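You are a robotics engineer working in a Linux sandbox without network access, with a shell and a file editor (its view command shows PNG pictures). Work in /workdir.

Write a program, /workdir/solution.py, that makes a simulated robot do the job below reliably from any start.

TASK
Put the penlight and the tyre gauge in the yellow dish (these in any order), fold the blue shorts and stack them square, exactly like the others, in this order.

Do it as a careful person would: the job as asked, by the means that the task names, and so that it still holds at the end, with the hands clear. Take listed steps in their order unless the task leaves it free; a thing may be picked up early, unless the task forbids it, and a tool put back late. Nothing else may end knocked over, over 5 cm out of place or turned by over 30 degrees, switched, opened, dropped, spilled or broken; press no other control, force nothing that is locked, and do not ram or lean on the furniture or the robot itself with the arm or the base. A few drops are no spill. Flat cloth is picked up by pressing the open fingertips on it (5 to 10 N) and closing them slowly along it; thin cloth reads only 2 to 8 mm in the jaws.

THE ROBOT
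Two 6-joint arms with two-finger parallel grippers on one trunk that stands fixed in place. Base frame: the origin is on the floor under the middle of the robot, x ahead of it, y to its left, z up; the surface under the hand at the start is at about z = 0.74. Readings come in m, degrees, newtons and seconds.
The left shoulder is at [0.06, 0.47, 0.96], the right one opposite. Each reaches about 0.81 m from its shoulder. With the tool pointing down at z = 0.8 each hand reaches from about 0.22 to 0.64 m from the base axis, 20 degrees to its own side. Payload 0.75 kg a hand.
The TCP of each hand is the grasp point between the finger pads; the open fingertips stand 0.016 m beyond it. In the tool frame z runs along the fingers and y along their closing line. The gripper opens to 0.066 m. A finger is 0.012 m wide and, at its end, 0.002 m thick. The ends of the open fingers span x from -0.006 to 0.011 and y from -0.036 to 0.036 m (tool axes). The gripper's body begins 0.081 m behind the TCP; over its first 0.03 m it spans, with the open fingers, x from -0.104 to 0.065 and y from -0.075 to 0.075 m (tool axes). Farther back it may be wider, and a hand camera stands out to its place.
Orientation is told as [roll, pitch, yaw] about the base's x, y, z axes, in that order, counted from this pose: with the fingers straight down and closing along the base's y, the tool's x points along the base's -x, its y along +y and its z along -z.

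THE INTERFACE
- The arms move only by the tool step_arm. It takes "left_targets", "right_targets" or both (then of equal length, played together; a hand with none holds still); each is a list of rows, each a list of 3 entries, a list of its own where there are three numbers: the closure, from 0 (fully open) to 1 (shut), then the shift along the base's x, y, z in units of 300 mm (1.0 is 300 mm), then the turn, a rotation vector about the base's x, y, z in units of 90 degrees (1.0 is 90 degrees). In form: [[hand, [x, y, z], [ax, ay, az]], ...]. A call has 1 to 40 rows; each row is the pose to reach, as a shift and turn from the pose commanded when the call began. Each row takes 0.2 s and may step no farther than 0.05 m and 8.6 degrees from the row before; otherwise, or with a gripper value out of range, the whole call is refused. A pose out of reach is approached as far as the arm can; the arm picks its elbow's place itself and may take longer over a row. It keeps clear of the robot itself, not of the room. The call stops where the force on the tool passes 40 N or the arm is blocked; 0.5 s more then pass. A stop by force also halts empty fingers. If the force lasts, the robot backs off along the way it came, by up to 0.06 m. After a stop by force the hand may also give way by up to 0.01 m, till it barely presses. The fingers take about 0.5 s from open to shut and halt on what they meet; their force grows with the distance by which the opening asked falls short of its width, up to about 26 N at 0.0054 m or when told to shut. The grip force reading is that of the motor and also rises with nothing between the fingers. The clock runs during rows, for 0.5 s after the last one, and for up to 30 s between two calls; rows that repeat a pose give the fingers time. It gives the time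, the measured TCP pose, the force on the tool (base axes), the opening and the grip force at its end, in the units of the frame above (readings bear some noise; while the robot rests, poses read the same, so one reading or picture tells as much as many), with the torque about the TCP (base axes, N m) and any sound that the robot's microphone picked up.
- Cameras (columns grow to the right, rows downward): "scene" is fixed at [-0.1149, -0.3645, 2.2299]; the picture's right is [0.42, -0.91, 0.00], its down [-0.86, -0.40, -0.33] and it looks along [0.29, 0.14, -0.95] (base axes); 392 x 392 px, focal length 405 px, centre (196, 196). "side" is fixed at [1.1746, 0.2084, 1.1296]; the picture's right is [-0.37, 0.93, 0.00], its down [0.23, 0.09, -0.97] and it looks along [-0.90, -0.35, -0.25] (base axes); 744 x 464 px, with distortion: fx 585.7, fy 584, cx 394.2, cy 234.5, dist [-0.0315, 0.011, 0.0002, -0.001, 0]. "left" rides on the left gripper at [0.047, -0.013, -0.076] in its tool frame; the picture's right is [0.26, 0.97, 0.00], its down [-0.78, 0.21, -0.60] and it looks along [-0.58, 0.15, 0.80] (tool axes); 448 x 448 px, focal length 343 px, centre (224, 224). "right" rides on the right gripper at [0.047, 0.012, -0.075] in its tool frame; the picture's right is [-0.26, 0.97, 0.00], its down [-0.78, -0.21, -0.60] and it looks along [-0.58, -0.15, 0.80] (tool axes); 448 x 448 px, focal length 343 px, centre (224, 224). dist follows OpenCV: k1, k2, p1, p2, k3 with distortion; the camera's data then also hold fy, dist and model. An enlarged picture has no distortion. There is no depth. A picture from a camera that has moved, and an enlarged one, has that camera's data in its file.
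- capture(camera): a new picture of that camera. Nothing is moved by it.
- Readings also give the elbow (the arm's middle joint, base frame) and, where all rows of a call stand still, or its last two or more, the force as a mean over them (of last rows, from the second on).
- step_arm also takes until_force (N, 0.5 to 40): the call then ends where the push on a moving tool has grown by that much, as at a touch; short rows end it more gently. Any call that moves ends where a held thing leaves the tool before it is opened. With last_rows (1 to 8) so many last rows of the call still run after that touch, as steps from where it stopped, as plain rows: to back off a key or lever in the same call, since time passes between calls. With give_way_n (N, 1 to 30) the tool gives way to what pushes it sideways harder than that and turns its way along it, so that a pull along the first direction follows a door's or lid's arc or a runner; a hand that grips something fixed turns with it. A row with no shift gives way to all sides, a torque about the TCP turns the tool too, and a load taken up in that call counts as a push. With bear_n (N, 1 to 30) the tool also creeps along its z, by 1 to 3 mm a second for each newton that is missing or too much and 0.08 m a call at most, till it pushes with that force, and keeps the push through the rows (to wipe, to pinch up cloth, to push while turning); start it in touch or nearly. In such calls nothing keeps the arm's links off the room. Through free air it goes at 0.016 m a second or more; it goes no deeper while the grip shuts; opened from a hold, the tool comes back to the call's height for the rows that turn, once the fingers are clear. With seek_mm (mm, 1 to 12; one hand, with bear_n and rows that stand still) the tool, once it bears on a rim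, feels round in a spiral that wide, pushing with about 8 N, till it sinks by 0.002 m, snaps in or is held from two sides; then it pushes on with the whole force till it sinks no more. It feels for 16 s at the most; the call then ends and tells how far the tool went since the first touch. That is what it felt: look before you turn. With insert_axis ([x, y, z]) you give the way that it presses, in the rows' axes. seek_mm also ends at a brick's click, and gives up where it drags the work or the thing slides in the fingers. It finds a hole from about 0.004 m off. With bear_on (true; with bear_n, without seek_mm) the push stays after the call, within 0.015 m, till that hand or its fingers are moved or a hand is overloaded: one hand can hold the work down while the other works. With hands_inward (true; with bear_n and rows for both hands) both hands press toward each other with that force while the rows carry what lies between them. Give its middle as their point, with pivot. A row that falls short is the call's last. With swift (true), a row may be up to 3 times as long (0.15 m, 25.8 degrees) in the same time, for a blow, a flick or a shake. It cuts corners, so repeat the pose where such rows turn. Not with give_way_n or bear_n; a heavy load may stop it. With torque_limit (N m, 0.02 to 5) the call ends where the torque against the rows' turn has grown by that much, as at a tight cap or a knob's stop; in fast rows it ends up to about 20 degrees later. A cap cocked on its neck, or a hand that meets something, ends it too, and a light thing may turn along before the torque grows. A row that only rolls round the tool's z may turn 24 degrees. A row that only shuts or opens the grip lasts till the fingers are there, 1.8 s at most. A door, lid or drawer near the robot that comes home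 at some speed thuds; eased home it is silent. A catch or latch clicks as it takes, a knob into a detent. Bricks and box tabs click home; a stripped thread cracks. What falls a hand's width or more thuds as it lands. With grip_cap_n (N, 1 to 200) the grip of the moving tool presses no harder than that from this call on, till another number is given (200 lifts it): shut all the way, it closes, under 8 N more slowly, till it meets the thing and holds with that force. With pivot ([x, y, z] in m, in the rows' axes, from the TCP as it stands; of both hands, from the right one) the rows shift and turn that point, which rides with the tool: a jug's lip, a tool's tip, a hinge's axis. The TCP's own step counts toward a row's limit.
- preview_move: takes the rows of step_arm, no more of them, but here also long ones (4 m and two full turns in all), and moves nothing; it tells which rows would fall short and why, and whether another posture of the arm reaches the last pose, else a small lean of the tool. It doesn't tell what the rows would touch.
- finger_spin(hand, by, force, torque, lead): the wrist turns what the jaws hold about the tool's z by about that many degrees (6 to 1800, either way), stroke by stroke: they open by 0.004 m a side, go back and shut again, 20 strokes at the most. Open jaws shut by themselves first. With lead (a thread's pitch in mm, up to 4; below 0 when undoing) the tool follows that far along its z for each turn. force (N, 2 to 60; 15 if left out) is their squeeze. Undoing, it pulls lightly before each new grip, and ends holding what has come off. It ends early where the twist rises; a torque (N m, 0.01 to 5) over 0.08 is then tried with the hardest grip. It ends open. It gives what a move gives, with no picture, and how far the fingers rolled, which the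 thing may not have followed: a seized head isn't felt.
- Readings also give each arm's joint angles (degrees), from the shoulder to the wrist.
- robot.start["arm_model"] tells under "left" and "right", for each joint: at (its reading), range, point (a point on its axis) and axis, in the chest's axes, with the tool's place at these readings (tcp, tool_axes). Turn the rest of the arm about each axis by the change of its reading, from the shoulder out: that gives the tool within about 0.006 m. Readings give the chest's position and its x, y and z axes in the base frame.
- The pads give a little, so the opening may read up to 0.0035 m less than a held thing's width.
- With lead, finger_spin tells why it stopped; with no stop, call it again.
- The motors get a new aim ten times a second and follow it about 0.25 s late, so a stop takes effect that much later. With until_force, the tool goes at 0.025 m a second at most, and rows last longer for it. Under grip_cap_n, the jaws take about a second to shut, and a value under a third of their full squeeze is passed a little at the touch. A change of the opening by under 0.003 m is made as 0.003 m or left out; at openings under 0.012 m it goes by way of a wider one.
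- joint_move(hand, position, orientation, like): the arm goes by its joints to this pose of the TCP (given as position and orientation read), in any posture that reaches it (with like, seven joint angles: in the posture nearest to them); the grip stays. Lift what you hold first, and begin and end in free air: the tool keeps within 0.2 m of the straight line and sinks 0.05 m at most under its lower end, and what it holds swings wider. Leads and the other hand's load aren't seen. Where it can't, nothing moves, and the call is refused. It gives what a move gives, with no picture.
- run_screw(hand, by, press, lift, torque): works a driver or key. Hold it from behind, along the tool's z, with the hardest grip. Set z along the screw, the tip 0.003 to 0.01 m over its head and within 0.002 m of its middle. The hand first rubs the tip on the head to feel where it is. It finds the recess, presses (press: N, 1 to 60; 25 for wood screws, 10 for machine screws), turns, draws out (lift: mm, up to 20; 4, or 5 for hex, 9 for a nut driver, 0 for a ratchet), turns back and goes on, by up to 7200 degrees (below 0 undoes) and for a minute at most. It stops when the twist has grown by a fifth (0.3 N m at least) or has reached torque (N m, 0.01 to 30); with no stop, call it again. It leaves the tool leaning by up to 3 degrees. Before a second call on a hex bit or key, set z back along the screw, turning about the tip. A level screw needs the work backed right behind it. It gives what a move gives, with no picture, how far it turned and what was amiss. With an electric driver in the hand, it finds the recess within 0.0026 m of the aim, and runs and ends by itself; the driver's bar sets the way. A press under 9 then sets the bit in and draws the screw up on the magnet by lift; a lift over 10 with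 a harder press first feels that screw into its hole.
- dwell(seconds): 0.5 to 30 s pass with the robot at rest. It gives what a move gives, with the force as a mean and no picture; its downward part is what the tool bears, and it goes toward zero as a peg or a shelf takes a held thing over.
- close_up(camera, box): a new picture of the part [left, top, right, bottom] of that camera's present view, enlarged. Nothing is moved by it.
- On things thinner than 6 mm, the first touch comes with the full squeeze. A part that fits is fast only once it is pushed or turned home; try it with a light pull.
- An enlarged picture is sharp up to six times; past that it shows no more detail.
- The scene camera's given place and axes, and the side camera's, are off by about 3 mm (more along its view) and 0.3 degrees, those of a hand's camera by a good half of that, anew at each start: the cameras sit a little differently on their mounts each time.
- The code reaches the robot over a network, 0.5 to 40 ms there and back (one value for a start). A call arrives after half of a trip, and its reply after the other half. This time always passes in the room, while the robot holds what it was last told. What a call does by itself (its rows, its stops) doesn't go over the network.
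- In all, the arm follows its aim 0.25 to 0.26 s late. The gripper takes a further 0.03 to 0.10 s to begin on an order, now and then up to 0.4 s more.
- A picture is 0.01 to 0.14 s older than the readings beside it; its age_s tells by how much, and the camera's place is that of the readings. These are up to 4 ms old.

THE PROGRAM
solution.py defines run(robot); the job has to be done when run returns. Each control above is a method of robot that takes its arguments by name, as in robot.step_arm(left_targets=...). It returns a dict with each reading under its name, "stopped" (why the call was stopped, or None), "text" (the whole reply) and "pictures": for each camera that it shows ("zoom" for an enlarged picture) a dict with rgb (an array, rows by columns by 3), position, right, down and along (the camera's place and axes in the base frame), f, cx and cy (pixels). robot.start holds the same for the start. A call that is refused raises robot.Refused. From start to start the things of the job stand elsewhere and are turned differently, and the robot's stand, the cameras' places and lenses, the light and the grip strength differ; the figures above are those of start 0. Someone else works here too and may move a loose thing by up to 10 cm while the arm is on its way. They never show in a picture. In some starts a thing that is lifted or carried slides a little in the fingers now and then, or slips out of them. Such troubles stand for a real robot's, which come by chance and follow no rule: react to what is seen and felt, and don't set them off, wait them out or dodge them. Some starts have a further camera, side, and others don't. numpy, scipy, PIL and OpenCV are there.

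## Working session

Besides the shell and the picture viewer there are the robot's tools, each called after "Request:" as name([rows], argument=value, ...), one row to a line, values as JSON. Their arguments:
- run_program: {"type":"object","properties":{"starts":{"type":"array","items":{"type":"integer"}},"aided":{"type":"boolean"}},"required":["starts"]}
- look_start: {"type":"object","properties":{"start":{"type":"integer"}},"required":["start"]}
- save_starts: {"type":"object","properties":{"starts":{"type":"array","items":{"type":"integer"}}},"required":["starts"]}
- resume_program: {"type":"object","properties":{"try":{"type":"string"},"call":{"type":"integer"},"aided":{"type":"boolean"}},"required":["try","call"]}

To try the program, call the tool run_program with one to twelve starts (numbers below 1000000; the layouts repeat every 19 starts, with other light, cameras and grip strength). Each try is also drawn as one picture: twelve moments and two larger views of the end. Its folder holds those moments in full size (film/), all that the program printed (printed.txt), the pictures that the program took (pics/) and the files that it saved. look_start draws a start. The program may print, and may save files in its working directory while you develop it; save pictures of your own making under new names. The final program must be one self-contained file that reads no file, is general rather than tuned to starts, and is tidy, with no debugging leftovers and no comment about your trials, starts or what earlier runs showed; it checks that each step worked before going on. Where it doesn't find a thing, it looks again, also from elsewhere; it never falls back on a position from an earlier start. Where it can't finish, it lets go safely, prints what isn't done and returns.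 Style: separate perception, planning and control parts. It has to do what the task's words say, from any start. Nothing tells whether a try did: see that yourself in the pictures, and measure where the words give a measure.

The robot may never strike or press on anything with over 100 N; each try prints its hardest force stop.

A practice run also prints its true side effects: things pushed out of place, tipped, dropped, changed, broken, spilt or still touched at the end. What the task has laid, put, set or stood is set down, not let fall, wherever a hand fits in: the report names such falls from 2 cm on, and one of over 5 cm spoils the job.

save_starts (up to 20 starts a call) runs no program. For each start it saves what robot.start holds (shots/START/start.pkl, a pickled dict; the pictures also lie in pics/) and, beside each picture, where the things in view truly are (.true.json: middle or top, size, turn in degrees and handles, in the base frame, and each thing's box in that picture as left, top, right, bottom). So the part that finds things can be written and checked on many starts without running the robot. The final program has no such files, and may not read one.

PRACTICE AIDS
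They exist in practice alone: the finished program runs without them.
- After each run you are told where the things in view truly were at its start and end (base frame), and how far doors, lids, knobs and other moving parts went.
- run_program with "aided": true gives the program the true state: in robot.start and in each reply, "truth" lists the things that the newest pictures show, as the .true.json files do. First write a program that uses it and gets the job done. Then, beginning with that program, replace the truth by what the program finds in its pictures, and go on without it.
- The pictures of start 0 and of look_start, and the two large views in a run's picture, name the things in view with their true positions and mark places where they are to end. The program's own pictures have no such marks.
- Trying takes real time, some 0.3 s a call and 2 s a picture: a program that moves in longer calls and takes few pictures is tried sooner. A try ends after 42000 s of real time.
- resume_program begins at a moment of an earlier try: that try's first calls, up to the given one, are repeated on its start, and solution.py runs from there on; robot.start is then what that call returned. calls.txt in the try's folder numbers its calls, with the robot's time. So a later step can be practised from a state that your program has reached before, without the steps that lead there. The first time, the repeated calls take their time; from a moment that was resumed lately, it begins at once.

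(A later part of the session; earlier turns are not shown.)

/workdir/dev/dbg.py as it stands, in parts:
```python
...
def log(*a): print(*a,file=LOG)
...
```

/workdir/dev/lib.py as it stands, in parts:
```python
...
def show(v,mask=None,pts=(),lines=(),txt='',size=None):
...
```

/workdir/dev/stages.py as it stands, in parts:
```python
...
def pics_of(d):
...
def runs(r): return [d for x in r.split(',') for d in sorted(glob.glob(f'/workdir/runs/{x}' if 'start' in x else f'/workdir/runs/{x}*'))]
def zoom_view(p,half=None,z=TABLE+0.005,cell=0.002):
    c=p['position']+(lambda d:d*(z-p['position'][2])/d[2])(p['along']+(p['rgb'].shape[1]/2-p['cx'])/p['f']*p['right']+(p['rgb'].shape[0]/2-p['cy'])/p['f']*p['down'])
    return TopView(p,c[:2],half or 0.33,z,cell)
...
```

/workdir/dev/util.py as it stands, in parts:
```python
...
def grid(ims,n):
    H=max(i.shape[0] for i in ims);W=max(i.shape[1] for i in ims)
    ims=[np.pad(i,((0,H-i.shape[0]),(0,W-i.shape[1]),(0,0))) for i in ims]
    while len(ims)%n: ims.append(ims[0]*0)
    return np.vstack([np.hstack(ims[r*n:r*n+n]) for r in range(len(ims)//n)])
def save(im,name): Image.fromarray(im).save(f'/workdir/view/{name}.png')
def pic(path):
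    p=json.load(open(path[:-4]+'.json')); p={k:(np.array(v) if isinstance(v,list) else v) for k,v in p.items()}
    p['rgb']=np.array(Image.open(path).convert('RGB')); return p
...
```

```bash
cd /workdir; cat src/c_control.py; cat src/b_qcloth.py
```

```text
# ----------------------------------------------------------------------------
# Control
# ----------------------------------------------------------------------------

ROW_STEP, ROW_TURN = 0.048, 8.0
SHUT = 1.0
EMPTY = 0.0006
PARKING = {hand: Goal(SHOULDER[hand] + (0.05, 0.26 * SIDE[hand], 0.04), tool_axes(45.0 * SIDE[hand])) for hand in HANDS}


def closure_for(opening):
    return float(np.clip(1 - opening / FULL_OPENING, 0, 1))


def stiffness(hand, point):
    """Newtons for each metre that the hand is told to go beyond what it touches."""
    return np.interp(distance(point, SHOULDER[hand]), [0.35, 0.5, 0.7], [1800, 1200, 550])


class Arms:
    """Moves the arms through absolute poses and keeps track of what they were told."""

    def __init__(self, robot):
        self.robot = robot
        self.readings = robot.start if "left_position" in robot.start else robot.dwell(seconds=0.5)
        self.aim = {hand: Goal(self.position(hand), self.axes(hand), closure_for(self.opening(hand))) for hand in HANDS}
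        self.parked_error = {}

    def position(self, hand):
        return np.array(self.readings[hand + "_position"])

    def axes(self, hand):
        return Rotation.from_euler("xyz", self.readings[hand + "_orientation"], degrees=True).as_matrix() @ DOWN

    def force(self, hand):
        return np.array(self.readings[hand + "_contact_force"])

    def torque(self, hand):
        return np.array(self.readings[hand + "_wrist_torque"])

    def opening(self, hand):
        return self.readings[hand + "_opening"]

    def grip_force(self, hand):
        return self.readings[hand + "_grip_force"]

    def error(self, hand):
        return self.position(hand) - self.aim[hand].position

    def move(self, *waypoints, step=ROW_STEP, hold=0, **options):
        """Goes through waypoints, each a Goal per hand. Tells whether the last was reached."""
        hands = [hand for hand in HANDS if any(hand in waypoint for waypoint in waypoints)]
        rows = [{hand: self.aim[hand] for hand in hands}]
        for waypoint in waypoints:
            rows += self._rows_between(rows[-1], waypoint, step)
        rows = rows[1:] + rows[-1:] * hold
        return all(self._play(rows[first:first + 40], options) for first in range(0, len(rows), 40))

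    @staticmethod
    def _rows_between(start, waypoint, step):
        end = {hand: Goal(*(old if new is None else new for old, new in zip(goal, waypoint.get(hand, Goal()))))
               for hand, goal in start.items()}
        count = int(np.ceil(max(max(np.linalg.norm(end[hand].position - goal.position) / step,
                                    angle_between(end[hand].axes, goal.axes) / ROW_TURN, 1) for hand, goal in start.items())))
        return [{hand: blend(goal, end[hand], share)._replace(closure=goal.closure + share * (end[hand].closure - goal.closure))
                 for hand, goal in start.items()} for share in np.arange(1, count + 1) / count]

    def _play(self, rows, options):
        targets = {}
        for hand in rows[0]:
            origin = self.aim[hand]
            targets[hand + "_targets"] = [
                [float(np.clip(row[hand].closure, 0, 1)), ((row[hand].position - origin.position) / 0.3).tolist(),
                 (Rotation.from_matrix(row[hand].axes @ origin.axes.T).as_rotvec() / (np.pi / 2)).tolist()]
                for row in rows]
        self.readings = self.robot.step_arm(**targets, **options)
        shortfall = re.search(r"\(row (\d+):[^)]*short by ([\d.]+) m", self.readings["text"])
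        reached = not self.readings["stopped"] and "out of reach" not in self.readings["text"]
        for hand, goal in rows[-1].items():
            if reached:
                self.aim[hand] = goal
            elif shortfall and not self.readings["stopped"] and float(shortfall[2]) < 0.012:
                self.aim[hand] = rows[int(shortfall[1]) - 1][hand]
            else:
                self.aim[hand] = Goal(self.position(hand), self.axes(hand), goal.closure)
        return reached

    def orient(self, positions, options):
        """Picks orientations for some hands that keep them clear of each other and of a hand that holds still."""
        still = {hand: self.aim[hand] for hand in HANDS if hand not in options}
        return choose_orientations({**positions, **{hand: aim.position for hand, aim in still.items()}},
                                   {**options, **{hand: (aim.axes[None], np.zeros(1)) for hand, aim in still.items()}})

    def carry(self, *places, **options):
        """Goes through places, each a (position, yaw[, lean]) per hand, leaning the tool as the reach demands."""
        waypoints = []
        for place in places:
            before = waypoints[-1] if waypoints else self.aim
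            positions = {hand: np.array(wish[0], float) for hand, wish in place.items()}
            axes = self.orient(positions, {
                hand: carry_options(hand, positions[hand], *wish[1:], before=before[hand]) for hand, wish in place.items()})
            waypoints.append({hand: Goal(positions[hand], axes[hand]) for hand in place})
        return self.move(*waypoints, **options)

    def travel(self, goals):
        """Takes hands to poses by way of free air."""
        if all(distance(self.aim[hand].position, goal.position) < 0.07
               and angle_between(self.aim[hand].axes, goal.axes) < 60 for hand, goal in goals.items()):
            return self.move(goals)
        return self.move(*free_ways(self.aim, goals))

    def shift(self, offsets, closure=None, **options):
        return self.move({hand: Goal(self.aim[hand].position + offset, None, closure)
                          for hand, offset in offsets.items()}, **options)

    def settle(self, positions, tolerance=0.004):
        """Brings the hands to positions as they are read, against the joints' friction."""
        for _ in range(3):
            offsets = {hand: position - self.position(hand) for hand, position in positions.items()}
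            if max(map(np.linalg.norm, offsets.values())) < tolerance or not self.shift(offsets):
                break

    def set_closure(self, hands, *closures, **options):
        return self.move(*({hand: Goal(closure=closure) for hand in hands} for closure in closures), **options)

    def withdraw(self, hands, height=0.07):
        """Draws the hands back along their fingers."""
        return self.shift({hand: -height * self.aim[hand].axes[:, 2] + 0.02 * UP for hand in hands})

    def is_parked(self, hand):
        return distance(self.aim[hand].position, PARKING[hand].position) < 0.06

    def park(self, hands=HANDS):
        """Swings hands out of the scene camera's view of the table, unless they are shut on something."""
        goals = {hand: PARKING[hand] for hand in hands if self.aim[hand].closure < 0.95 and not self.is_parked(hand)}
        if goals and self.travel(goals):
            for hand in goals:
                self._allow_for_creep(hand)

    def _allow_for_creep(self, hand):
        """Bearing on something shifts the robot's own aim, which shows as a changed error at the parking place."""
        creep = self.error(hand) - self.parked_error.setdefault(hand, self.error(hand))
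        if np.linalg.norm(creep) > 0.01:
            self.aim[hand] = self.aim[hand]._replace(position=self.aim[hand].position + creep)


Pinch = namedtuple("Pinch", "point line opening freedom flips", defaults=((0.0, 180.0),))


class Hands:
    """Takes hold of things and of cloth, and lets them go."""

    PRESS = 11.0
    GRIP = 28.0

    def __init__(self, arms):
        self.arms = arms

    def hover(self, pinches, later_turn=0.0, height=0.04, setback=0.0):
        """Brings the fingers over the points, closing along the lines."""
        arms = self.arms
        axes = arms.orient({hand: pinch.point + FINGERTIP * UP for hand, pinch in pinches.items()}, {
            hand: pinch_options(hand, pinch.point, pinch.line, pinch.freedom, later_turn, flips=pinch.flips)
            for hand, pinch in pinches.items()})
        goals = {}
        for hand, pinch in pinches.items():
            position = pinch.point + height * UP + axes[hand] @ (setback, 0, -FINGERTIP)
            goals[hand] = Goal(position, axes[hand], closure_for(pinch.opening))
        return arms.travel(goals)

    def fingertips(self, hand):
        return self.arms.position(hand) + FINGERTIP * self.arms.axes(hand)[:, 2]

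    def holds(self):
        return {hand: self.fingertips(hand) for hand in HANDS}

    def tool_place(self, hand, point):
        """Where the tool stands when its fingertips are at a point."""
        return point - FINGERTIP * self.arms.axes(hand)[:, 2]

    def lower(self, hand, point, clear=0.035):
        """Takes the fingertips to a point from straight above, or until they touch; tells how far above it they end."""
        arms, place = self.arms, self.tool_place(hand, point)
        arms.settle({hand: place + clear * UP}, 0.003)
        arms.shift({hand: place - arms.position(hand) + 0.005 * UP}, step=0.012)
        for _ in range(8):
            offset = place - arms.position(hand)
            if offset[2] > -0.002 or arms.force(hand)[2] > 6 or not arms.shift({hand: np.clip(offset, -0.006, 0.006)}):
                break
        if arms.force(hand)[2] > 6:
            arms.shift({hand: 0.003 * UP})
        return arms.position(hand)[2] - place[2]

    def shut(self, hands):
        """Shuts the fingers, and once more from a little wider where the grip stays weak."""
        arms = self.arms
        for again in range(3):
            if again:
                arms.move({hand: Goal(closure=closure_for(arms.opening(hand) + 0.004)) for hand in hands})
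            if not arms.set_closure(hands, SHUT, grip_cap_n=self.GRIP):
                arms.set_closure(hands, SHUT)
            hands = [hand for hand in hands if arms.opening(hand) > EMPTY and arms.grip_force(hand) < 15]
            if not hands:
                break

    def let_go(self, hand, margin=0.008):
        """Opens just enough to free a thing and rises off it."""
        self.arms.set_closure([hand], closure_for(self.arms.opening(hand) + margin))
        self.arms.withdraw([hand])

    def press(self, points, force=PRESS, level=False):
        """Presses the fingertips on the cloth; if asked, so that both of them bear."""
        arms = self.arms
        aim = {hand: self.tool_place(hand, point) - arms.error(hand) * [0.7, 0.7, 0] - 0.7 * force / stiffness(hand, point) * UP
               for hand, point in points.items()}
        arms.move({hand: Goal(at(aim[hand], arms.aim[hand].position[2])) for hand in aim},
                  {hand: Goal(aim[hand] + 0.018 * UP) for hand in aim}, {hand: Goal(aim[hand]) for hand in aim}, step=0.02)
        self._bear(points, force)
        if level:
            for angle in (4.0, 2.0, 1.0):
                self._roll_level(points, angle)
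            self._bear(points, force)

    def _bear(self, points, force):
        arms = self.arms
        for _ in range(5):
            lacks = {hand: force - arms.force(hand)[2] for hand, point in points.items()
                     if arms.force(hand)[2] < force - 1.5 and self.fingertips(hand)[2] > point[2] - 0.018}
            gaps = {hand: max(self.fingertips(hand)[2] - points[hand][2], 0) * (lack > force - 3) for hand, lack in lacks.items()}
            if not lacks or not arms.shift({hand: -min(gaps[hand] + (lack + 1) / stiffness(hand, points[hand]), 0.015) * UP
                                            for hand, lack in lacks.items()}):
                break

    def _roll_level(self, points, angle):
        """Lifts the fingers, rolls them the way the wrist's torque shows, and presses again."""
        arms, goals, lifts = self.arms, {}, {}
        for hand, point in points.items():
            aim = arms.aim[hand]
            torque = arms.torque(hand) - FINGERTIP * np.cross(arms.axes(hand)[:, 2], arms.force(hand))
            position = aim.position + 0.6 * at(point - self.fingertips(hand), 0)
            rolled = rolled_about_tips(position, aim.axes, angle * np.sign(torque @ hinge_of(aim.axes)))
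            slack = min(posture(hand, rolled[0] + rise * UP, rolled[1]).slack for rise in (-0.01, 0.07))
            goals[hand] = Goal(*rolled) if slack > 0.5 else Goal(aim.position, aim.axes)
            lifts[hand] = (max(arms.error(hand)[2], 0) + 0.03) * UP
        raised = {hand: goal._replace(position=goal.position + lifts[hand]) for hand, goal in goals.items()}
        arms.move({hand: Goal(arms.aim[hand].position + lifts[hand]) for hand in goals}, raised, raised, goals, step=0.025)

    def pinch(self, points, least=EMPTY, deeper=None, lift=0.025, force=PRESS, level=True, tug=False):
        """Gathers cloth under the hovering fingers and lifts it; tells whether each hand holds at least this thickness.

        With a step for each hand that leads deeper into the cloth, a thin hold is put back and tried again there.
        """
        arms, points, thin = self.arms, dict(points), list(points)
        closures = {hand: arms.aim[hand].closure for hand in points}
        for again in range(4 if deeper else 1):
            if again:
                self.put_back({hand: points[hand] for hand in thin}, closures)
                points.update({hand: points[hand] + at(deeper[hand], 0) / again for hand in thin})
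            self.press({hand: points[hand] for hand in thin}, force + again, level and not again)
            self.shut(thin)
            arms.move({hand: Goal(arms.position(hand) + lift * UP) for hand in thin}, step=0.02)
            if tug and all(arms.opening(hand) > least for hand in points):
                self.tug()
            thin = [hand for hand in points if not least < arms.opening(hand) < 0.025]
            if not thin:
                break
        return not thin

    def tug(self):
        """Pulls the hands apart for a moment, which draws out layers that are barely caught."""
        before = {hand: Goal(self.arms.aim[hand].position) for hand in HANDS}
        self.stretch(self.span() + 0.04, 10.0)
        self.arms.move(before)
        self.tighten(HANDS)

    def put_back(self, points, closures):
        """Sets pinched cloth down where it was, and smooths it by opening the fingers on it."""
        self.press(points, 6.0)
        self.arms.move({hand: Goal(closure=closures[hand]) for hand in points})
        self.arms.move({hand: Goal(self.tool_place(hand, point) + 0.05 * UP) for hand, point in points.items()})

    def approach(self, hand, path, height, way=None):
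        """Brings the shut fingers over the start of a path, in a posture that can follow it."""
        axes = self.arms.orient({hand: path[0] + FINGERTIP * UP}, {hand: path_options(hand, path, way)})[hand]
        self.arms.travel({hand: Goal(path[0] + height * UP - FINGERTIP * axes[:, 2], axes, 0.9)})

    def drag(self, hand, path, force=6.0):
        """Presses the fingers on something flat and takes it along a path."""
        arms = self.arms
        self.approach(hand, path, 0.045)
        self.press({hand: path[0]}, force + 3)
        lead = arms.aim[hand].position - at(self.fingertips(hand) - path[0], 0) - path[0]
        arms.move(*({hand: Goal(point + lead)} for point in path[1:]), step=0.025, bear_n=force)
        arms.shift({hand: at(path[-1] - self.fingertips(hand), 0)}, bear_n=force)
        arms.withdraw([hand], 0.09)

    def push(self, hand, start, end, tips_first=True):
        """Moves the fingertips just above the table from one point to another, and tells where they got."""
        arms, way = self.arms, at(unit((end - start)[:2]), 0)
        self.approach(hand, [start, end], 0.08, way[:2] if tips_first else None)
        self.lower(hand, start, 0.06)
        arms.shift({hand: at(end - self.fingertips(hand) - 0.004 * way, 0)}, step=0.02)
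        for _ in range(3):
            offset = end - self.fingertips(hand)
            if offset @ way < 0.002 or not arms.shift({hand: at(offset, max(offset[2], -0.004))}):
                break
        reached = self.fingertips(hand)
        arms.shift({hand: -0.035 * way + 0.01 * UP})
        arms.withdraw([hand], 0.09)
        return reached

    def slide(self, hand, offset, turn):
        """Moves what is gripped over the table, leaning along the fingers' faces as the reach demands."""
        arms = self.arms
        point, line = self.fingertips(hand) + offset, heading(arms.aim[hand].axes[:, 1]) + turn
        axes, cost = pinch_options(hand, point, line, 0, tilt=tilt_of(arms.aim[hand].axes))
        cost = cost + 1000 * (axes[:, :, 1] @ arms.aim[hand].axes[:, 1] < 0)
        axes = arms.orient({hand: point}, {hand: (axes, cost)})[hand]
        arms.move({hand: Goal(point - FINGERTIP * axes[:, 2] - arms.error(hand), axes)}, step=0.025)

    def holds_cloth(self, hand):
        return self.arms.aim[hand].closure > 0.94 and EMPTY < self.arms.opening(hand) < 0.025

    def holds_thing(self, hand):
        return 0.012 < self.arms.opening(hand) < 0.036

    def tighten(self, hands):
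        weak = [hand for hand in hands if self.holds_cloth(hand) and self.arms.grip_force(hand) < 15]
        if weak:
            self.arms.set_closure(weak, 0.95, SHUT)

    def span(self):
        return float(np.linalg.norm(self.arms.position("left") - self.arms.position("right")))

    def stretch(self, longest, pull=7.5):
        """Moves the hands apart until the cloth is taut, and gives the span."""
        arms = self.arms
        while self.span() < longest:
            apart = unit(arms.position("left") - arms.position("right"))
            if (arms.force("right") - arms.force("left")) @ apart / 2 > pull:
                arms.shift({hand: -0.004 * SIDE[hand] * apart for hand in HANDS})
                break
            if not arms.shift({hand: 0.012 * SIDE[hand] * apart for hand in HANDS}):
                break
        return self.span()

    def lay(self, places):
        """Takes what hangs from both hands to a first place, lets it settle and lays it through the others."""
        for _ in range(3):
            laid = self.arms.carry(places[0], hold=4) and self.arms.carry(*places[1:], step=0.035)
            if not all(map(self.holds_cloth, HANDS)):
                raise Setback("the shorts slip out of the fingers")
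            if laid:
                return
        raise Setback("the arms do not get through the laying")

    def release(self, hands, opening=0.045):
        self.arms.set_closure(hands, closure_for(opening))
        self.arms.withdraw(hands, 0.06)

    def leave_lying(self):
        """Lowers the hands that are shut to the table, and takes both hands away."""
        arms = self.arms
        shut = [hand for hand in HANDS if arms.aim[hand].closure > 0.94]
        if shut:
            arms.shift({hand: min(TABLE + 0.02 - self.fingertips(hand)[2], 0) * UP for hand in shut}, step=0.03)
            self.release(shut)
        arms.park()


Tip = namedtuple("Tip", "point inward sharpness", defaults=(1.0,))


def inward_at(view, cloth, point, radius):
    return unit(view.points[cloth & view.within(point, radius)].mean(axis=0) - point)


def cloth_tips(view, cloth, bare, radius=0.022):
    """Corners of the cloth's silhouette that stand out over bare ground."""
    size = int(radius / view.cell)
    disk = cv2.getStructuringElement(cv2.MORPH_ELLIPSE, (2 * size + 1,) * 2).astype(np.float32)
    cloth = view.grown(view.grown(cloth, -0.003), 0.003)
    share = cv2.filter2D((bare & ~cloth).astype(np.float32), -1, disk / disk.sum())
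    share *= cloth & ~ndimage.binary_erosion(cloth)
    peaks = (share > 0.53) & (share < 0.8) & (share == ndimage.maximum_filter(share, 2 * size))
    return [Tip(point, inward_at(view, cloth, point, radius), sharpness)
            for point, sharpness in zip(view.points[peaks], share[peaks])]


def tip_near(view, point, radius=0.03):
    """The cloth's corner close to where it is expected, or None."""
    cloth = view.coloured("blue")
    tips = cloth_tips(view, cloth, view.seen, 0.016)
    tips = [tip for tip in tips if distance(tip.point, point) < radius]
    return max(tips, key=lambda tip: tip.sharpness - 4 * distance(tip.point, point), default=None)


def outermost_tip(tips, expected):
    """Of the corners close to a frame's origin, a sharp one that lies farthest back, or None."""
    def cost(tip):
        return expected.local(tip.point)[0] + 3 * max(distance(tip.point, expected.origin) - 0.045, 0) - 0.15 * tip.sharpness

    return min((tip for tip in tips if distance(tip.point, expected.origin) < 0.12), key=cost, default=None)


def farthest_tip(view, cloth, way):
    """Where the cloth's silhouette reaches farthest in a direction, or None if there is none."""
    cloth = view.grown(largest_patch(view.grown(cloth, -0.003)), 0.003)
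    point = max(view.points[cloth], key=lambda point: point @ way, default=None)
    return None if point is None else Tip(point, inward_at(view, cloth, point, 0.025))


def run_end(view, mask, start, way, longest):
    """How far a patch goes on from a point in it."""
    steps = np.arange(0, longest, view.cell)
    inside = view.sample(mask, start + steps[:, None] * way)
    return longest if inside.all() else steps[np.argmin(inside)]


def inner_hem_corners(view, cloth, guess):
    """The corners of the left and right leg beside the gap between them, or None."""
    brightness = view.channels[2]
    size = int(0.014 / view.cell) | 1
    cloth = cloth & (brightness > 0.68 * ndimage.grey_closing(brightness, (size, size)))
    cloth = view.grown(view.grown(cloth, -0.003), 0.003)
    local = guess.local(view.points)
    across = cv2.morphologyEx(cloth.astype(np.uint8), cv2.MORPH_CLOSE, np.ones((int(0.08 / view.cell) | 1, 1), np.uint8),
                              borderType=cv2.BORDER_CONSTANT, borderValue=0) > 0
    gap = across & ~cloth & view.seen & (np.abs(local) < (0.14, 0.1)).all(axis=-1)
    labels, count = ndimage.label(ndimage.binary_dilation(gap))
    patches = [gap & (labels == label) for label in range(1, count + 1)]
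    gap = max(patches, key=lambda patch: np.ptp(local[patch][:, 0]), default=None)
    if gap is None or np.ptp(local[gap][:, 0]) < 0.015:
        return None
    points = local[gap]
    end = points[:, 0].max()
    mouth = points[np.abs(points[:, 0] - max(end - 0.018, points[:, 0].min())) < 0.004]
    corners = []
    for side, edge in ((1, mouth[:, 1].max()), (-1, mouth[:, 1].min())):
        start = guess.world((mouth[0, 0], edge + side * 0.013))
        corners.append(guess.world((mouth[0, 0] + run_end(view, cloth, start, direction(guess.angle), 0.06), edge)))
    return np.array(corners)


def edge_point(view, mask, frame, start, angle, longest=0.3):
    """Where a patch ends on the way from a point of a frame along one of its headings."""
    start, way = frame.world(start), direction(frame.angle + angle)
    return start + way * run_end(view, mask, start, way, longest)


def fit_garment(view, mask, outline, angles, hidden=None):
    """Fits an outline to a patch of cloth, trying it at several headings."""
    centre = view.points[mask].mean(axis=0)
    middle = along_outline(outline).mean(axis=0)
    return fit_outline(view, mask, outline, [Frame(Frame(centre, angle).world(-middle), angle) for angle in angles], hidden)


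def measure_strip(view, cloth):
    """The frame of the halved shorts, from the waist end of their fold, and how well they match their outline."""
    frame, misfit = fit_garment(view, cloth, HALVED, (-90,))
    first, last = (edge_point(view, cloth, frame, (along, 0.12), -90) for along in (0.04, 0.23))
    frame = Frame(first, heading(last - first))
    waist = frame.local(edge_point(view, cloth, frame, (0.06, 0.09), 180))[0]
    return Frame(frame.world((waist, 0)), frame.angle), misfit


def strip_edge(view, cloth, strip, along, side):
    """How far from the strip's fold its outer edge (side 1) or its inner edge (side -1) lies."""
    return strip.local(edge_point(view, cloth, strip, (along, 0.13), 90 * side))[1]


def measure_pack(view, cloth, hidden, angle):
    """The tightest rectangle round the twice folded shorts, and how well they match their outline."""
    points, boxes = view.points[view.grown(view.grown(cloth, -0.004), 0.004)], []
    for frame in (Frame(np.zeros(2), angle + turn) for turn in np.arange(-7, 7.1, 0.5)):
        local = frame.local(points)
        low, high = local.min(axis=0), local.max(axis=0)
        boxes.append(Box(Frame(frame.world((low + high) / 2), frame.angle), *(high - low)))
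    return min(boxes, key=lambda box: box.length + box.width), fit_garment(view, cloth, FOLDED, (angle,), hidden)[1]


def measure_overhang(view, frame, box):
    """How far the pile and all that lies on it stand out of a box in its frame: behind and to the right, ahead and to the left."""
    cloth = view.grown(largest_patch(view.grown(view.coloured("blue"), -0.004)), 0.004)
    local = box.frame.local(frame.local(view.points[view.top_face(cloth, PILE_TOP - TABLE - 0.01)]))
    return np.array([-local.min(axis=0), local.max(axis=0)]) - (box.length / 2, box.width / 2)
```

```bash
cd /workdir; cat dev/e24.py dev/e24base.py; cat dev/stages.py; cat dev/lg.sh; ls runs | sed 's/_start.*//' | sort | uniq -c | tail -12
```

```text
spy_on('tip_near','inner_hem_corners','measure_strip','cross_fold','measure_pack','measure_overhang','outermost_tip','likeness','plan_drag','plan_push','likeliest_waist_end','stacking_place','farthest_tip','nearest_waist_ends')
def mark(cls,name,before=None,after=None):
    f=getattr(cls,name)
    def w(s,*a,**k):
        if before: log('STAGE',before)
        v=f(s,*a,**k)
        if after: log('STAGE',after,_show(v) if isinstance(v,(bool,np.bool_)) else '')
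        return v
    setattr(cls,name,w)
mark(Job,'fold_and_stack','room'); mark(Spreader,'take_waistband','corner','hung'); mark(Spreader,'take_corner_from_table','retake','retaken'); mark(Spreader,'take_farthest_corners','chain','legs'); mark(Spreader,'take_trailing_waistband','trail')
mark(Folder,'lay_flat','lay'); mark(Folder,'take_centre_line','flat','line')
mark(Folder,'halve',None,'halved'); mark(Folder,'check_pack','packed'); mark(Folder,'lay_on_pile','fetched','stacked'); mark(Job,'return_pile','push','pushed')
mark(Spreader,'take_off_pile','off'); mark(Folder,'take_back','back'); mark(Spreader,'put_down','down'); mark(Job,'check_dish','end')
_att=Job.attempt
def attempt(s,step):
    def st():
        try: step()
        except (ValueError,IndexError):
            import traceback; log(traceback.format_exc()); raise
    v=_att(s,st)
    if v: log('SETBACK',v)
    return v
Job.attempt=attempt
_lo=Folder.lies_square
def lo(s):
    v=_lo(s)
    if 'side' in s.arms.robot.start['pictures']: s.cameras.picture('side')
    return v
Folder.lies_square=lo
_lp=Workplace.look_at_pile
def lp(s,*a):
    v=_lp(s,*a); log('   = pile',_show(v)); return v
Workplace.look_at_pile=lp
_st=Hands.stretch
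def stretch(s,longest,pull=7.5):
    v=_st(s,longest,pull); log('   = span',longest,round(v,3))
    if longest in (0.38,0.72): s.arms.robot.capture(camera='scene')
    return v
Hands.stretch=stretch
main=run
CAP=8200
_pl=Arms._play
def pl(s,*a):
    if time.time()-T0>CAP: raise KeyError('dev cap')
    return _pl(s,*a)
Arms._play=pl
_stack=Job.stack
def stack(s,x):
    _stack(s,x); log('STAGE square')
Job.stack=stack
import os
_m=re.search(r'start(\d+)',os.getcwd()); FORCE=[]
_init=Job.__init__
def init(s,robot):
    _init(s,robot); lay=round(s.workplace.table.near*1000+s.pile_home.origin[1]*1000)
    d=next((t for t in robot.start.get('truth') or [] if t['name']=='yellow dish inside'),None); key=d and (round(d['top'][0],2),round(d['top'][1],2))
    FORCE.extend({(0.27,-0.42):['flat','strip'],(0.32,-0.57):['strip','flat'],(0.37,-0.52):['pack','strip']}.get(key,['pack'])); log('FORCE',key,FORCE)
Job.__init__=init
def forced(cls,name,tag):
    f=getattr(cls,name)
    def w(s,*a,**k):
        v=f(s,*a,**k)
        if FORCE and FORCE[0]==tag: FORCE.pop(0); raise Setback('forced '+tag)
        return v
    setattr(cls,name,w)
forced(Folder,'take_centre_line','flat'); forced(Folder,'halve','strip')
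_cp=Folder.check_pack
def cp(s,*a):
    if FORCE and FORCE[0]=='pack':
        FORCE.pop(0); _cp(s,*a); raise Setback('forced pack')
    return _cp(s,*a)
Folder.check_pack=cp
spy_on('tip_near','inner_hem_corners','measure_strip','cross_fold','measure_pack','measure_overhang','outermost_tip','likeness','plan_drag','plan_push','likeliest_waist_end','stacking_place','farthest_tip','nearest_waist_ends')
def mark(cls,name,before=None,after=None):
    f=getattr(cls,name)
    def w(s,*a,**k):
        if before: log('STAGE',before)
        v=f(s,*a,**k)
        if after: log('STAGE',after,_show(v) if isinstance(v,(bool,np.bool_)) else '')
        return v
    setattr(cls,name,w)
mark(Job,'fold_and_stack','room'); mark(Spreader,'take_waistband','corner','hung'); mark(Spreader,'take_corner_from_table','retake','retaken'); mark(Spreader,'take_farthest_corners','chain','legs'); mark(Spreader,'take_trailing_waistband','trail')
mark(Folder,'lay_flat','lay'); mark(Folder,'take_centre_line','flat','line')
mark(Folder,'halve',None,'halved'); mark(Folder,'check_pack','packed'); mark(Folder,'lay_on_pile','fetched','stacked'); mark(Job,'return_pile','push','pushed')
mark(Spreader,'take_off_pile','off'); mark(Folder,'take_back','back'); mark(Spreader,'put_down','down'); mark(Job,'check_dish','end')
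_att=Job.attempt
def attempt(s,step):
    def st():
        try: step()
        except (ValueError,IndexError):
            import traceback; log(traceback.format_exc()); raise
    v=_att(s,st)
    if v: log('SETBACK',v)
    return v
Job.attempt=attempt
_lo=Folder.lies_square
def lo(s):
    v=_lo(s)
    if 'side' in s.arms.robot.start['pictures']: s.cameras.picture('side')
    return v
Folder.lies_square=lo
_lp=Workplace.look_at_pile
def lp(s,*a):
    v=_lp(s,*a); log('   = pile',_show(v)); return v
Workplace.look_at_pile=lp
_st=Hands.stretch
def stretch(s,longest,pull=7.5):
    v=_st(s,longest,pull); log('   = span',longest,round(v,3))
    if longest in (0.38,0.72): s.arms.robot.capture(camera='scene')
    return v
Hands.stretch=stretch
main=run
CAP=8200
_pl=Arms._play
def pl(s,*a):
    if time.time()-T0>CAP: raise KeyError('dev cap')
    return _pl(s,*a)
Arms._play=pl
_stack=Job.stack
def stack(s,x):
    _stack(s,x); log('STAGE square')
Job.stack=stack
# stages.py RUN size stage... : top views of the scene zooms that belong to given stages, one row per start
exec(open('/workdir/dev/lib.py').read())
def pics_of(d):
    "(call number, camera, file) for each picture that the program took"
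    L=open(d+'/log.txt').read().split('\n'); fs=[f for f in sorted(glob.glob(d+'/pics/*.png')) if not os.path.basename(f).startswith('000')]
    out=[]; stage='start'; last=''
    for i,l in enumerate(L):
        if l.startswith('STAGE'): stage=l.split()[1]
        m=re.match(r'#(\d+) (capture|close_up) (\w+)',l)
        if m: out.append(dict(n=int(m[1]),cam='zoom' if m[2]=='close_up' else m[3],stage=stage,file=fs[len(out)],after=last,next=L[i+1],line=l))
        m=re.match(r'#\d+ \[[^\]]*\] (\S+)',l)
        if m: last=m[1]
    return out
def runs(r): return [d for x in r.split(',') for d in sorted(glob.glob(f'/workdir/runs/{x}' if 'start' in x else f'/workdir/runs/{x}*'))]
def zoom_view(p,half=None,z=TABLE+0.005,cell=0.002):
    c=p['position']+(lambda d:d*(z-p['position'][2])/d[2])(p['along']+(p['rgb'].shape[1]/2-p['cx'])/p['f']*p['right']+(p['rgb'].shape[0]/2-p['cy'])/p['f']*p['down'])
    return TopView(p,c[:2],half or 0.33,z,cell)
if __name__=='__main__':
    S=int(sys.argv[2]); ncol=int(sys.argv[3]); ims=[]
    for d in runs(sys.argv[1]):
        P=pics_of(d); row=[]
        for spec in sys.argv[4:]:
            st,cam,k=spec.split(':'); sel=[q for q in P if q['stage']==st and q['cam']==cam]
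            try: q=sel[int(k)]
            except IndexError: row.append(np.zeros((S,S,3),np.uint8)); continue
            p=pic(q['file']); t=f"{d.split('start')[1]} {st} #{q['n']}"
            if cam=='zoom': row.append(show(zoom_view(p),txt=t,size=S))
            else:
                i=cv2.resize(p['rgb'],(S,S),interpolation=cv2.INTER_AREA); i=np.clip(i*(245/max(np.percentile(i,98),120)),0,255).astype(np.uint8); cv2.putText(i,t,(2,12),0,0.42,(255,0,0),1); row.append(i)
        if any(r.any() for r in row): ims+=row
    save(grid(ims,ncol),'a')
#!/bin/bash
# lg.sh RUN_startS from to [width]
sed -n "/$2/,/$3/p" /workdir/runs/$1/log.txt | sed 's/ rt[0-9]*//; s/\[ */[/g; s/  */ /g; s/0\.\([0-9]\)/.\1/g; s/^\(#[0-9]*\) \[[0-9.]*\]/\1/; s/ *\]/]/g' | cut -c1-${4:-200}
      4 023
     12 024
     12 025
      3 026
      4 027
     12 028
      1 029
      1 030
     12 031
     12 032
     12 033
     12 034
```

```bash
cd /workdir; for d in runs/034_start*; do echo "== $d"; grep -E "^(STAGE (retake|retaken|hung|chain|legs|trail|corner)|SETBACK)|= (span 0.38|span 0.72|likeliest|outermost|nearest_waist|measure_pack|measure_strip)" $d/log.txt | sed 's/\[ */[/g; s/  */ /g; s/0\.\([0-9]\)/.\1/g; s/likeliest_waist_end/lwe/; s/STAGE //; s/ = / /' | cut -c1-75 | tr '\n' '|' ; echo; done | cut -c1-2300
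```

```text
== runs/034_start171
corner| lwe (([.43, .06], [-.979, .204], .5959438), .307)| span .38 .332|hung | measure_strip (F([.263 .238] -94.3), .004)| measure_pack (Box(F([.379 .201] 6.0) .266x.300), .009)|SETBACK forced pack|corner|retake| outermost_tip ([.514, .202], [-.925, .381], .6066066)| outermost_tip ([.503, .203], [-.936, .352], .6306307)| outermost_tip ([.496, .19], [-.602, .799], .5825826)|retaken False|chain| span .72 .622| span .72 .722|legs |trail| nearest_waist_ends {'left': Tip(point=array([.339, .199]), inward=array([.| span .38 .348|hung | measure_strip (F([.287 .283] -101.0), .005)| measure_pack (Box(F([.374 .184] 3.0) .255x.301), .008)|
== runs/034_start173
corner| lwe (([.502, .11], [-.955, -.298], .63026524), .299)| lwe (([.502, .002], [-.877, .481], .56162244), .313)| span .38 .338|hung |SETBACK the legs' ends are not caught|corner|retake| outermost_tip ([.638, .21], [-.96, -.28], .6156156)|retaken True| lwe (None, .000)| lwe (None, .000)| lwe (None, .000)| lwe (None, .000)| lwe (None, .000)| lwe (None, .000)|chain| span .72 .6| span .72 .707|legs |trail| nearest_waist_ends {'left': Tip(point=array([.436, .201]), inward=array([.| span .38 .281|SETBACK the waistband is not found|corner|chain| span .72 .659| span .72 .617| span .72 .623| span .72 .652|legs |trail|
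== runs/034_start175
corner| lwe (([.451, .114], [-.948, -.317], .6380655), .298)| span .38 .314|hung |SETBACK the waistband's middle is not caught|corner|retake| outermost_tip ([.637, .232], [-.418, -.908], .5585586)|retaken True| lwe (([.445, .1], [-.911, -.413], .624025), .300)| span .38 .312|hung |SETBACK the waistband's middle is not caught|corner|retake| outermost_tip ([.646, .217], [-.594, -.805], .5735736)|retaken True| lwe (([.447, .09], [-.984, -.179], .56474257), .302)| span .38 .317|hung |SETBACK the waistband's middle is not caught|corner|retake| outermost_tip ([.579, .281], [-.441, -.898], .5585586)|retaken True| lwe (None, .000)| lwe (([.425, .002], [-.645, .764], .5975039), .312)| span .38 .32|hung |SETBACK the shorts do not lie flat|corner|chain| span .72 .493| span .72 .5| span .72 .635| span .72 .646|legs |trail| nearest_waist_ends None|SETBACK the waistband is not found|corner|chain| span .72 .628|
== runs/034_start176
corner| lwe (([.448, .074], [-.984, .181], .5834633), .305)| span .38 .312|hung |SETBACK forced flat|corner|retake| outermost_tip ([.648, .24], [-.659, -.752], .6906907)|retaken True| lwe (([.46, .013], [-1.0, -.005], .59126365), .330)| span .38 .348|hung |SETBACK forced strip|corner|retake| outermost_tip ([.452, .227], [-.441, -.898], .6726727)|retaken True| lwe (None, .000)| lwe (([.457, -.037], [-.985, .175], .5553822), .342)| lwe (([.457, -.04], [-.974, .229], .55382216), .320)| span .38 .34|hung |SETBACK the shorts do not lie flat|corner|chain| span .72 .68|legs |trail| nearest_waist_ends None|SETBACK the waistband is not found|corner|chain| span .72 .616| span .72 .688|legs |trail| nearest_waist_ends None|SETBACK the waistband is not found|corner|chain| span .72 .685|legs |trail| nearest_waist_ends {'left': Tip(point=array([.367,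 .143]), inward=array([.| span .38 .358|hung |
== runs/034_start178
corner| lwe (([.455, .042], [-.965, .263], .62090486), .316)| span .38 .334|hung | measure_strip (F([.312 .219] -92.7), .005)| measure_pack (Box(F([.437 .206] 7.0) .257x.298), .010)|SETBACK forced pack|corner|retake| outermost_tip ([.534, .184], [-.342, .94], .5435436)| outermost_tip ([.541, .179], [-.822, .57], .6186186)|retaken True| lwe (([.483, -.028], [-.978, -.211], .60530424), .357)| lwe (([.482, -.027], [-.958, -.286], .60530424), .335)| span .38 .394| lwe (None, .000)| lwe (None, .000)| lwe (([.453, -.052], [-.974, .228], .56318253), .346)| lwe (([.452, -.053], [-.963, .268], .55070204), .324)| span .38 .389| lwe (None, .000)| lwe (None, .000)|chain| span .72 .692|legs |trail| nearest_waist_ends None|SETBACK the waistband is not found|corner|chain| span .72 .61| span .72 .629| span .72 .712|legs |trail| nearest_waist_ends {'left': Tip(point=array([.471, .22 ]), inward=array([.| span .38 .319|hung |
== runs/034_start179
corner| lwe (([.547, -.013], [-.84, -.543], .6396256), .342)| lwe (([.547, -.014], [-.856, -.517], .6365055), .317)| span .38 .388| lwe (([.537, .005], [-.844, .536], .5553822), .320)| span .38 .335|hung | measure_strip (F([.353 .244] -9.4), .004)| measure_pack (Box(F([.47 .245] .0) .251x.318), .014)|SETBACK the shorts are not folded neatly|corner|retake| outermost_tip ([.593, .208], [-.867, .498], .6636637)|retaken True| lwe (([.51, -.027], [-.988, -.154], .6614665), .331)| lwe (([.519, -.056], [-.924, -.383], .6021841), .335)| span .38 .384| lwe (([.55, -.082], [-.999, .047], .64586586), .361)| lwe (([.549, -.083], [-.991, .135], .6349454), .334)| span .38 .384| lwe (([.518, -.038], [-.946, .325], .5694228), .330)| span .38 .344|hung |SETBACK the shorts do not lie flat|corner|chain|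 span .72 .691|legs |trail| nearest_waist_ends None|SETBACK the waistband is not found|corner|chain| span .72 .629| span .72 .659|legs |trail| nearest_waist_ends None|SETBACK the waistband is not found|corner|chain|
== runs/034_start181
corner| lwe (([.478, .081], [-.962, .271], .61778474), .318)| span .38 .319|hung | measure_strip (F([.317 .234] -93.8), .010)|SETBACK the cross fold is not caught|corner|retake| outermost_tip ([.51, .161], [-.436, -.9], .5315316)|retaken True| lwe (None, .000)| lwe (([.502, .022], [-.954, -.301], .53822154), .333)| span .38 .389| lwe (None, .000)| lwe (None, .000)| lwe (None, .000)| lwe (None, .000)|chain| span .72 .65| span .72 .651| span .72 .632| span .72 .623| span .72 .645|legs |trail| nearest_waist_ends {'left': Tip(point=array([.499, .261]), inward=array([.| span .38 .344|hung |
== runs/034_start183
corner| lwe (([.423, .108], [-.818, -.576], .6146646), .288)| span .38 .323|hung | measure_strip (F([.274 .224] -97.1), .003)| measure_pack (Box(F([.398 .187] 1.5) .296x.298), .008)|SETBACK forced pack|corner|retake| outermost_tip ([.532, .152], [-.562, .827], .6246246)|retaken True| lwe (([.486, .056], [-.984, -.181], .5725429), .323)| span .38 .365| lwe (None, .000)| lwe (None, .000)| lwe (None, .000)| lwe (None, .000)| lwe (None, .000)|chain| span .72 .594| span .72 .609| span .72 .69|legs |trail| nearest_waist_ends None|SETBACK the waistband is not found|corner|chain| span .72 .672|legs |trail| nearest_waist_ends {'left': Tip(point=array([.394, .201]), inward=array([.| span .38 .337|hung |
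== runs/034_start184
corner| lwe (([.47, .064], [-.948, .318], .57410294), .293)| span .38 .313|hung |SETBACK the shorts do not lie flat|corner|chain| span .72 .653| span .72 .629| span .72 .646|legs |trail| nearest_waist_ends None|SETBACK the waistband is not found|corner|chain| span .72 .659|legs |trail| nearest_waist_ends {'left': Tip(point=array([.478, .191]), inward=array([.| span .38 .34|hung |SETBACK the right hand does not reach [.46 .07 .76]|corner|retake| outermost_tip ([.6, .348], [-.272, -.962], .6156156)|retaken True| lwe (([.475, .051], [-.987, -.16], .6349454), .297)| lwe (None, .000)| lwe (None, .000)| lwe (([.461, -.01], [-.954, .299], .69422776), .307)| lwe (None, .000)| lwe (None, .000)|chain| span .72 .595| span .72 .709|legs |trail| nearest_waist_ends {'left': Tip(point=array([.454, .186]), inward=array([.|
== runs/034_start186
corner| lwe (None, .000)| lwe (None, .000)| lwe (([.486, .105], [-1.0, .008], .5444618), .312)| span .38 .293| lwe (None, .000)| lwe (None, .000)| lwe (None, .000)|chain| span .72 .675|legs |trail| nearest_waist_ends None|SETBACK the waistband is not found|corner|chain| span .72 .699|legs |trail| nearest_waist_ends {'left': Tip(point=array([.421, .223]), inward=array([.| span .38 .334|hung | measure_strip (F([.305 .269] -99.1), .009)| measure_pack (Box(F([.429 .197] 4.5) .288x.317), .010)|SETBACK forced pack|corner|retake| outermost_tip ([.535, .139], [-.885, .466], .6426427)| outermost_tip ([.527, .135], [-.509, .861], .5855856)| outermost_tip ([.527, .132], [-.536, .844], .5825826)|retaken False|chain| span .72 .511| span .72 .697|legs |trail| nearest_waist_ends None|SETBACK the waistband is not found|corner|chain| span .72 .641|
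== runs/034_start188
corner| lwe (([.448, .057], [-.971, .239], .625585), .313)| span .38 .321|hung |SETBACK forced strip|corner|retake| outermost_tip ([.443, .227], [-.598, -.801], .6666667)|retaken True| lwe (None, .000)| lwe (None, .000)| lwe (None, .000)| lwe (None, .000)| lwe (None, .000)| lwe (None, .000)|chain| span .72 .673|legs |trail| nearest_waist_ends None|SETBACK the waistband is not found|corner|chain| span .72 .585| span .72 .628| span .72 .633| span .72 .64|legs |trail| nearest_waist_ends None|SETBACK the waistband is not found|corner|chain| span .72 .533| span .72 .599| span .72 .648|legs |trail| nearest_waist_ends {'left': Tip(point=array([.391, .109]), inward=array([.| span .38 .339|hung |
== runs/034_start189
corner| lwe (None, .000)| lwe (None, .000)| lwe (None, .000)| lwe (None, .000)| lwe (None, .000)| lwe (None, .000)|chain| span .72 .642| span .72 .639| span .72 .661|legs |trail| nearest_waist_ends {'left': Tip(point=array([.438, .278]), inward=array([.| span .38 .352|hung | measure_strip (F([.327 .298] -109.5), .009)| measure_pack (Box(F([.373 .201] 3.5) .283x.356), .017)|SETBACK the shorts are not folded neatly|corner|retake| outermost_tip ([.488, .212], [-.286, .958], .5435436)| outermost_tip ([.497, .213], [-.244, .97], .7747748)|retaken True| lwe (None, .000)| lwe (None, .000)| lwe (None, .000)| lwe (None, .000)| lwe (None, .000)| lwe (None, .000)|chain| span .72 .645| span .72 .578| span .72 .635| span .72 .699|legs |trail| nearest_waist_ends {'left': Tip(point=array([.388, .225]), inward=array([.|
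```

```bash
cd /workdir; cat > dev/t_trail.py <<'EOF'
# t_trail.py RUNS : each look at the trailing shorts, with the true corners
src=open('/workdir/dev/stages.py').read().split("if __name__")[0]; exec(src)
ims=[]
for d in runs(sys.argv[1]):
    L=open(d+'/log.txt').read()
    for q in pics_of(d):
        if q['stage']=='trail' and q['cam']=='zoom':
            p=pic(q['file']); ok='None' not in q['next']
            ims.append(show(zoom_view(p),txt=f"{d.split('start')[1]} #{q['n']} {ok}",size=300))
save(grid(ims,5),'a'); print(len(ims))
EOF
python3 dev/t_trail.py 034; cat dev/lib.py | head -60; sed -n 1,80p dev/util.py
```

```text
24
import sys,glob,os,json,re; sys.path.insert(0,'/workdir/dev')
from util import load,truth,grid,save,pic
for _f in ['a_geometry','a_plans']+sorted(os.path.basename(x)[:-3] for x in glob.glob('/workdir/src/b_*.py')): exec(open(f'/workdir/src/{_f}.py').read())
np.set_printoptions(precision=3,suppress=True,linewidth=200)
def show(v,mask=None,pts=(),lines=(),txt='',size=None):
    "top view drawn with +x up, +y left"
    im=np.clip(v.rgb*(240/max(np.percentile(v.rgb,98),100)),0,255).astype(np.uint8)*v.seen[...,None].astype(np.uint8)
    if mask is not None: im[mask^ndimage.binary_erosion(mask)]=(255,255,0)
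    im=np.ascontiguousarray(im.transpose(1,0,2)[::-1,::-1]); n=len(im); k=(size or n)/n
    if size: im=cv2.resize(im,(size,size),interpolation=cv2.INTER_AREA if k<1 else cv2.INTER_LINEAR)
    px=lambda p:tuple(int(round(k*(n-0.5-c))) for c in v.pixels(p)[::-1])
    C=[(255,0,0),(0,255,0),(255,0,255),(0,255,255),(255,128,0),(255,255,255)]
    for j,p in enumerate(pts):
        if p is not None:
            for q in np.atleast_2d(p): cv2.circle(im,px(q),3,C[j%6],1)
    for j,l in enumerate(lines): cv2.polylines(im,[np.array([px(p) for p in l])],True,C[j%6],1)
    cv2.putText(im,txt,(2,12),0,0.42,(255,0,0),1); return im
import pickle,json,numpy as np,cv2
from PIL import Image
def load(i): return pickle.load(open(f'/workdir/shots/{i}/start.pkl','rb'))
def truth(i,cam='scene'):
    return {t['name']:t for t in json.load(open(f'/workdir/shots/{i}/pics/000_{cam}.true.json'))['things']}
def project(p,P):
    d=np.asarray(P,float)-np.asarray(p['position'])
    z=d@np.asarray(p['along']); x=d@np.asarray(p['right'])/z; y=d@np.asarray(p['down'])/z
    if p.get('dist') is not None:
        k1,k2,p1,p2,k3=p['dist']; r=x*x+y*y; k=1+k1*r+k2*r*r+k3*r**3
        x,y=x*k+2*p1*x*y+p2*(r+2*x*x),y*k+p1*(r+2*y*y)+2*p2*x*y
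    return np.stack([p['cx']+p['f']*x,p['cy']+p.get('fy',p['f'])*y],-1)
def ortho(p,x0=0.1,x1=1.1,y0=-1.0,y1=0.8,res=0.004,z=0.74):
    xs=np.arange(x1,x0,-res);ys=np.arange(y1,y0,-res)
    X,Y=np.meshgrid(xs,ys,indexing='ij')
    uv=project(p,np.stack([X,Y,np.full_like(X,z)],-1)).astype(np.float32)-0.5
    return cv2.remap(p['rgb'],uv[...,0],uv[...,1],cv2.INTER_CUBIC)
def grid(ims,n):
    H=max(i.shape[0] for i in ims);W=max(i.shape[1] for i in ims)
    ims=[np.pad(i,((0,H-i.shape[0]),(0,W-i.shape[1]),(0,0))) for i in ims]
    while len(ims)%n: ims.append(ims[0]*0)
    return np.vstack([np.hstack(ims[r*n:r*n+n]) for r in range(len(ims)//n)])
def save(im,name): Image.fromarray(im).save(f'/workdir/view/{name}.png')
def pic(path):
    p=json.load(open(path[:-4]+'.json')); p={k:(np.array(v) if isinstance(v,list) else v) for k,v in p.items()}
    p['rgb']=np.array(Image.open(path).convert('RGB')); return p
def back(p,uv,z):
    uv=np.asarray(uv,float); d=p['along']+((uv[...,0:1]-p['cx'])/p['f'])*p['right']+((uv[...,1:2]-p['cy'])/p['f'])*p['down']
    return p['position']+d*((z-p['position'][2])/d[...,2:3])
```

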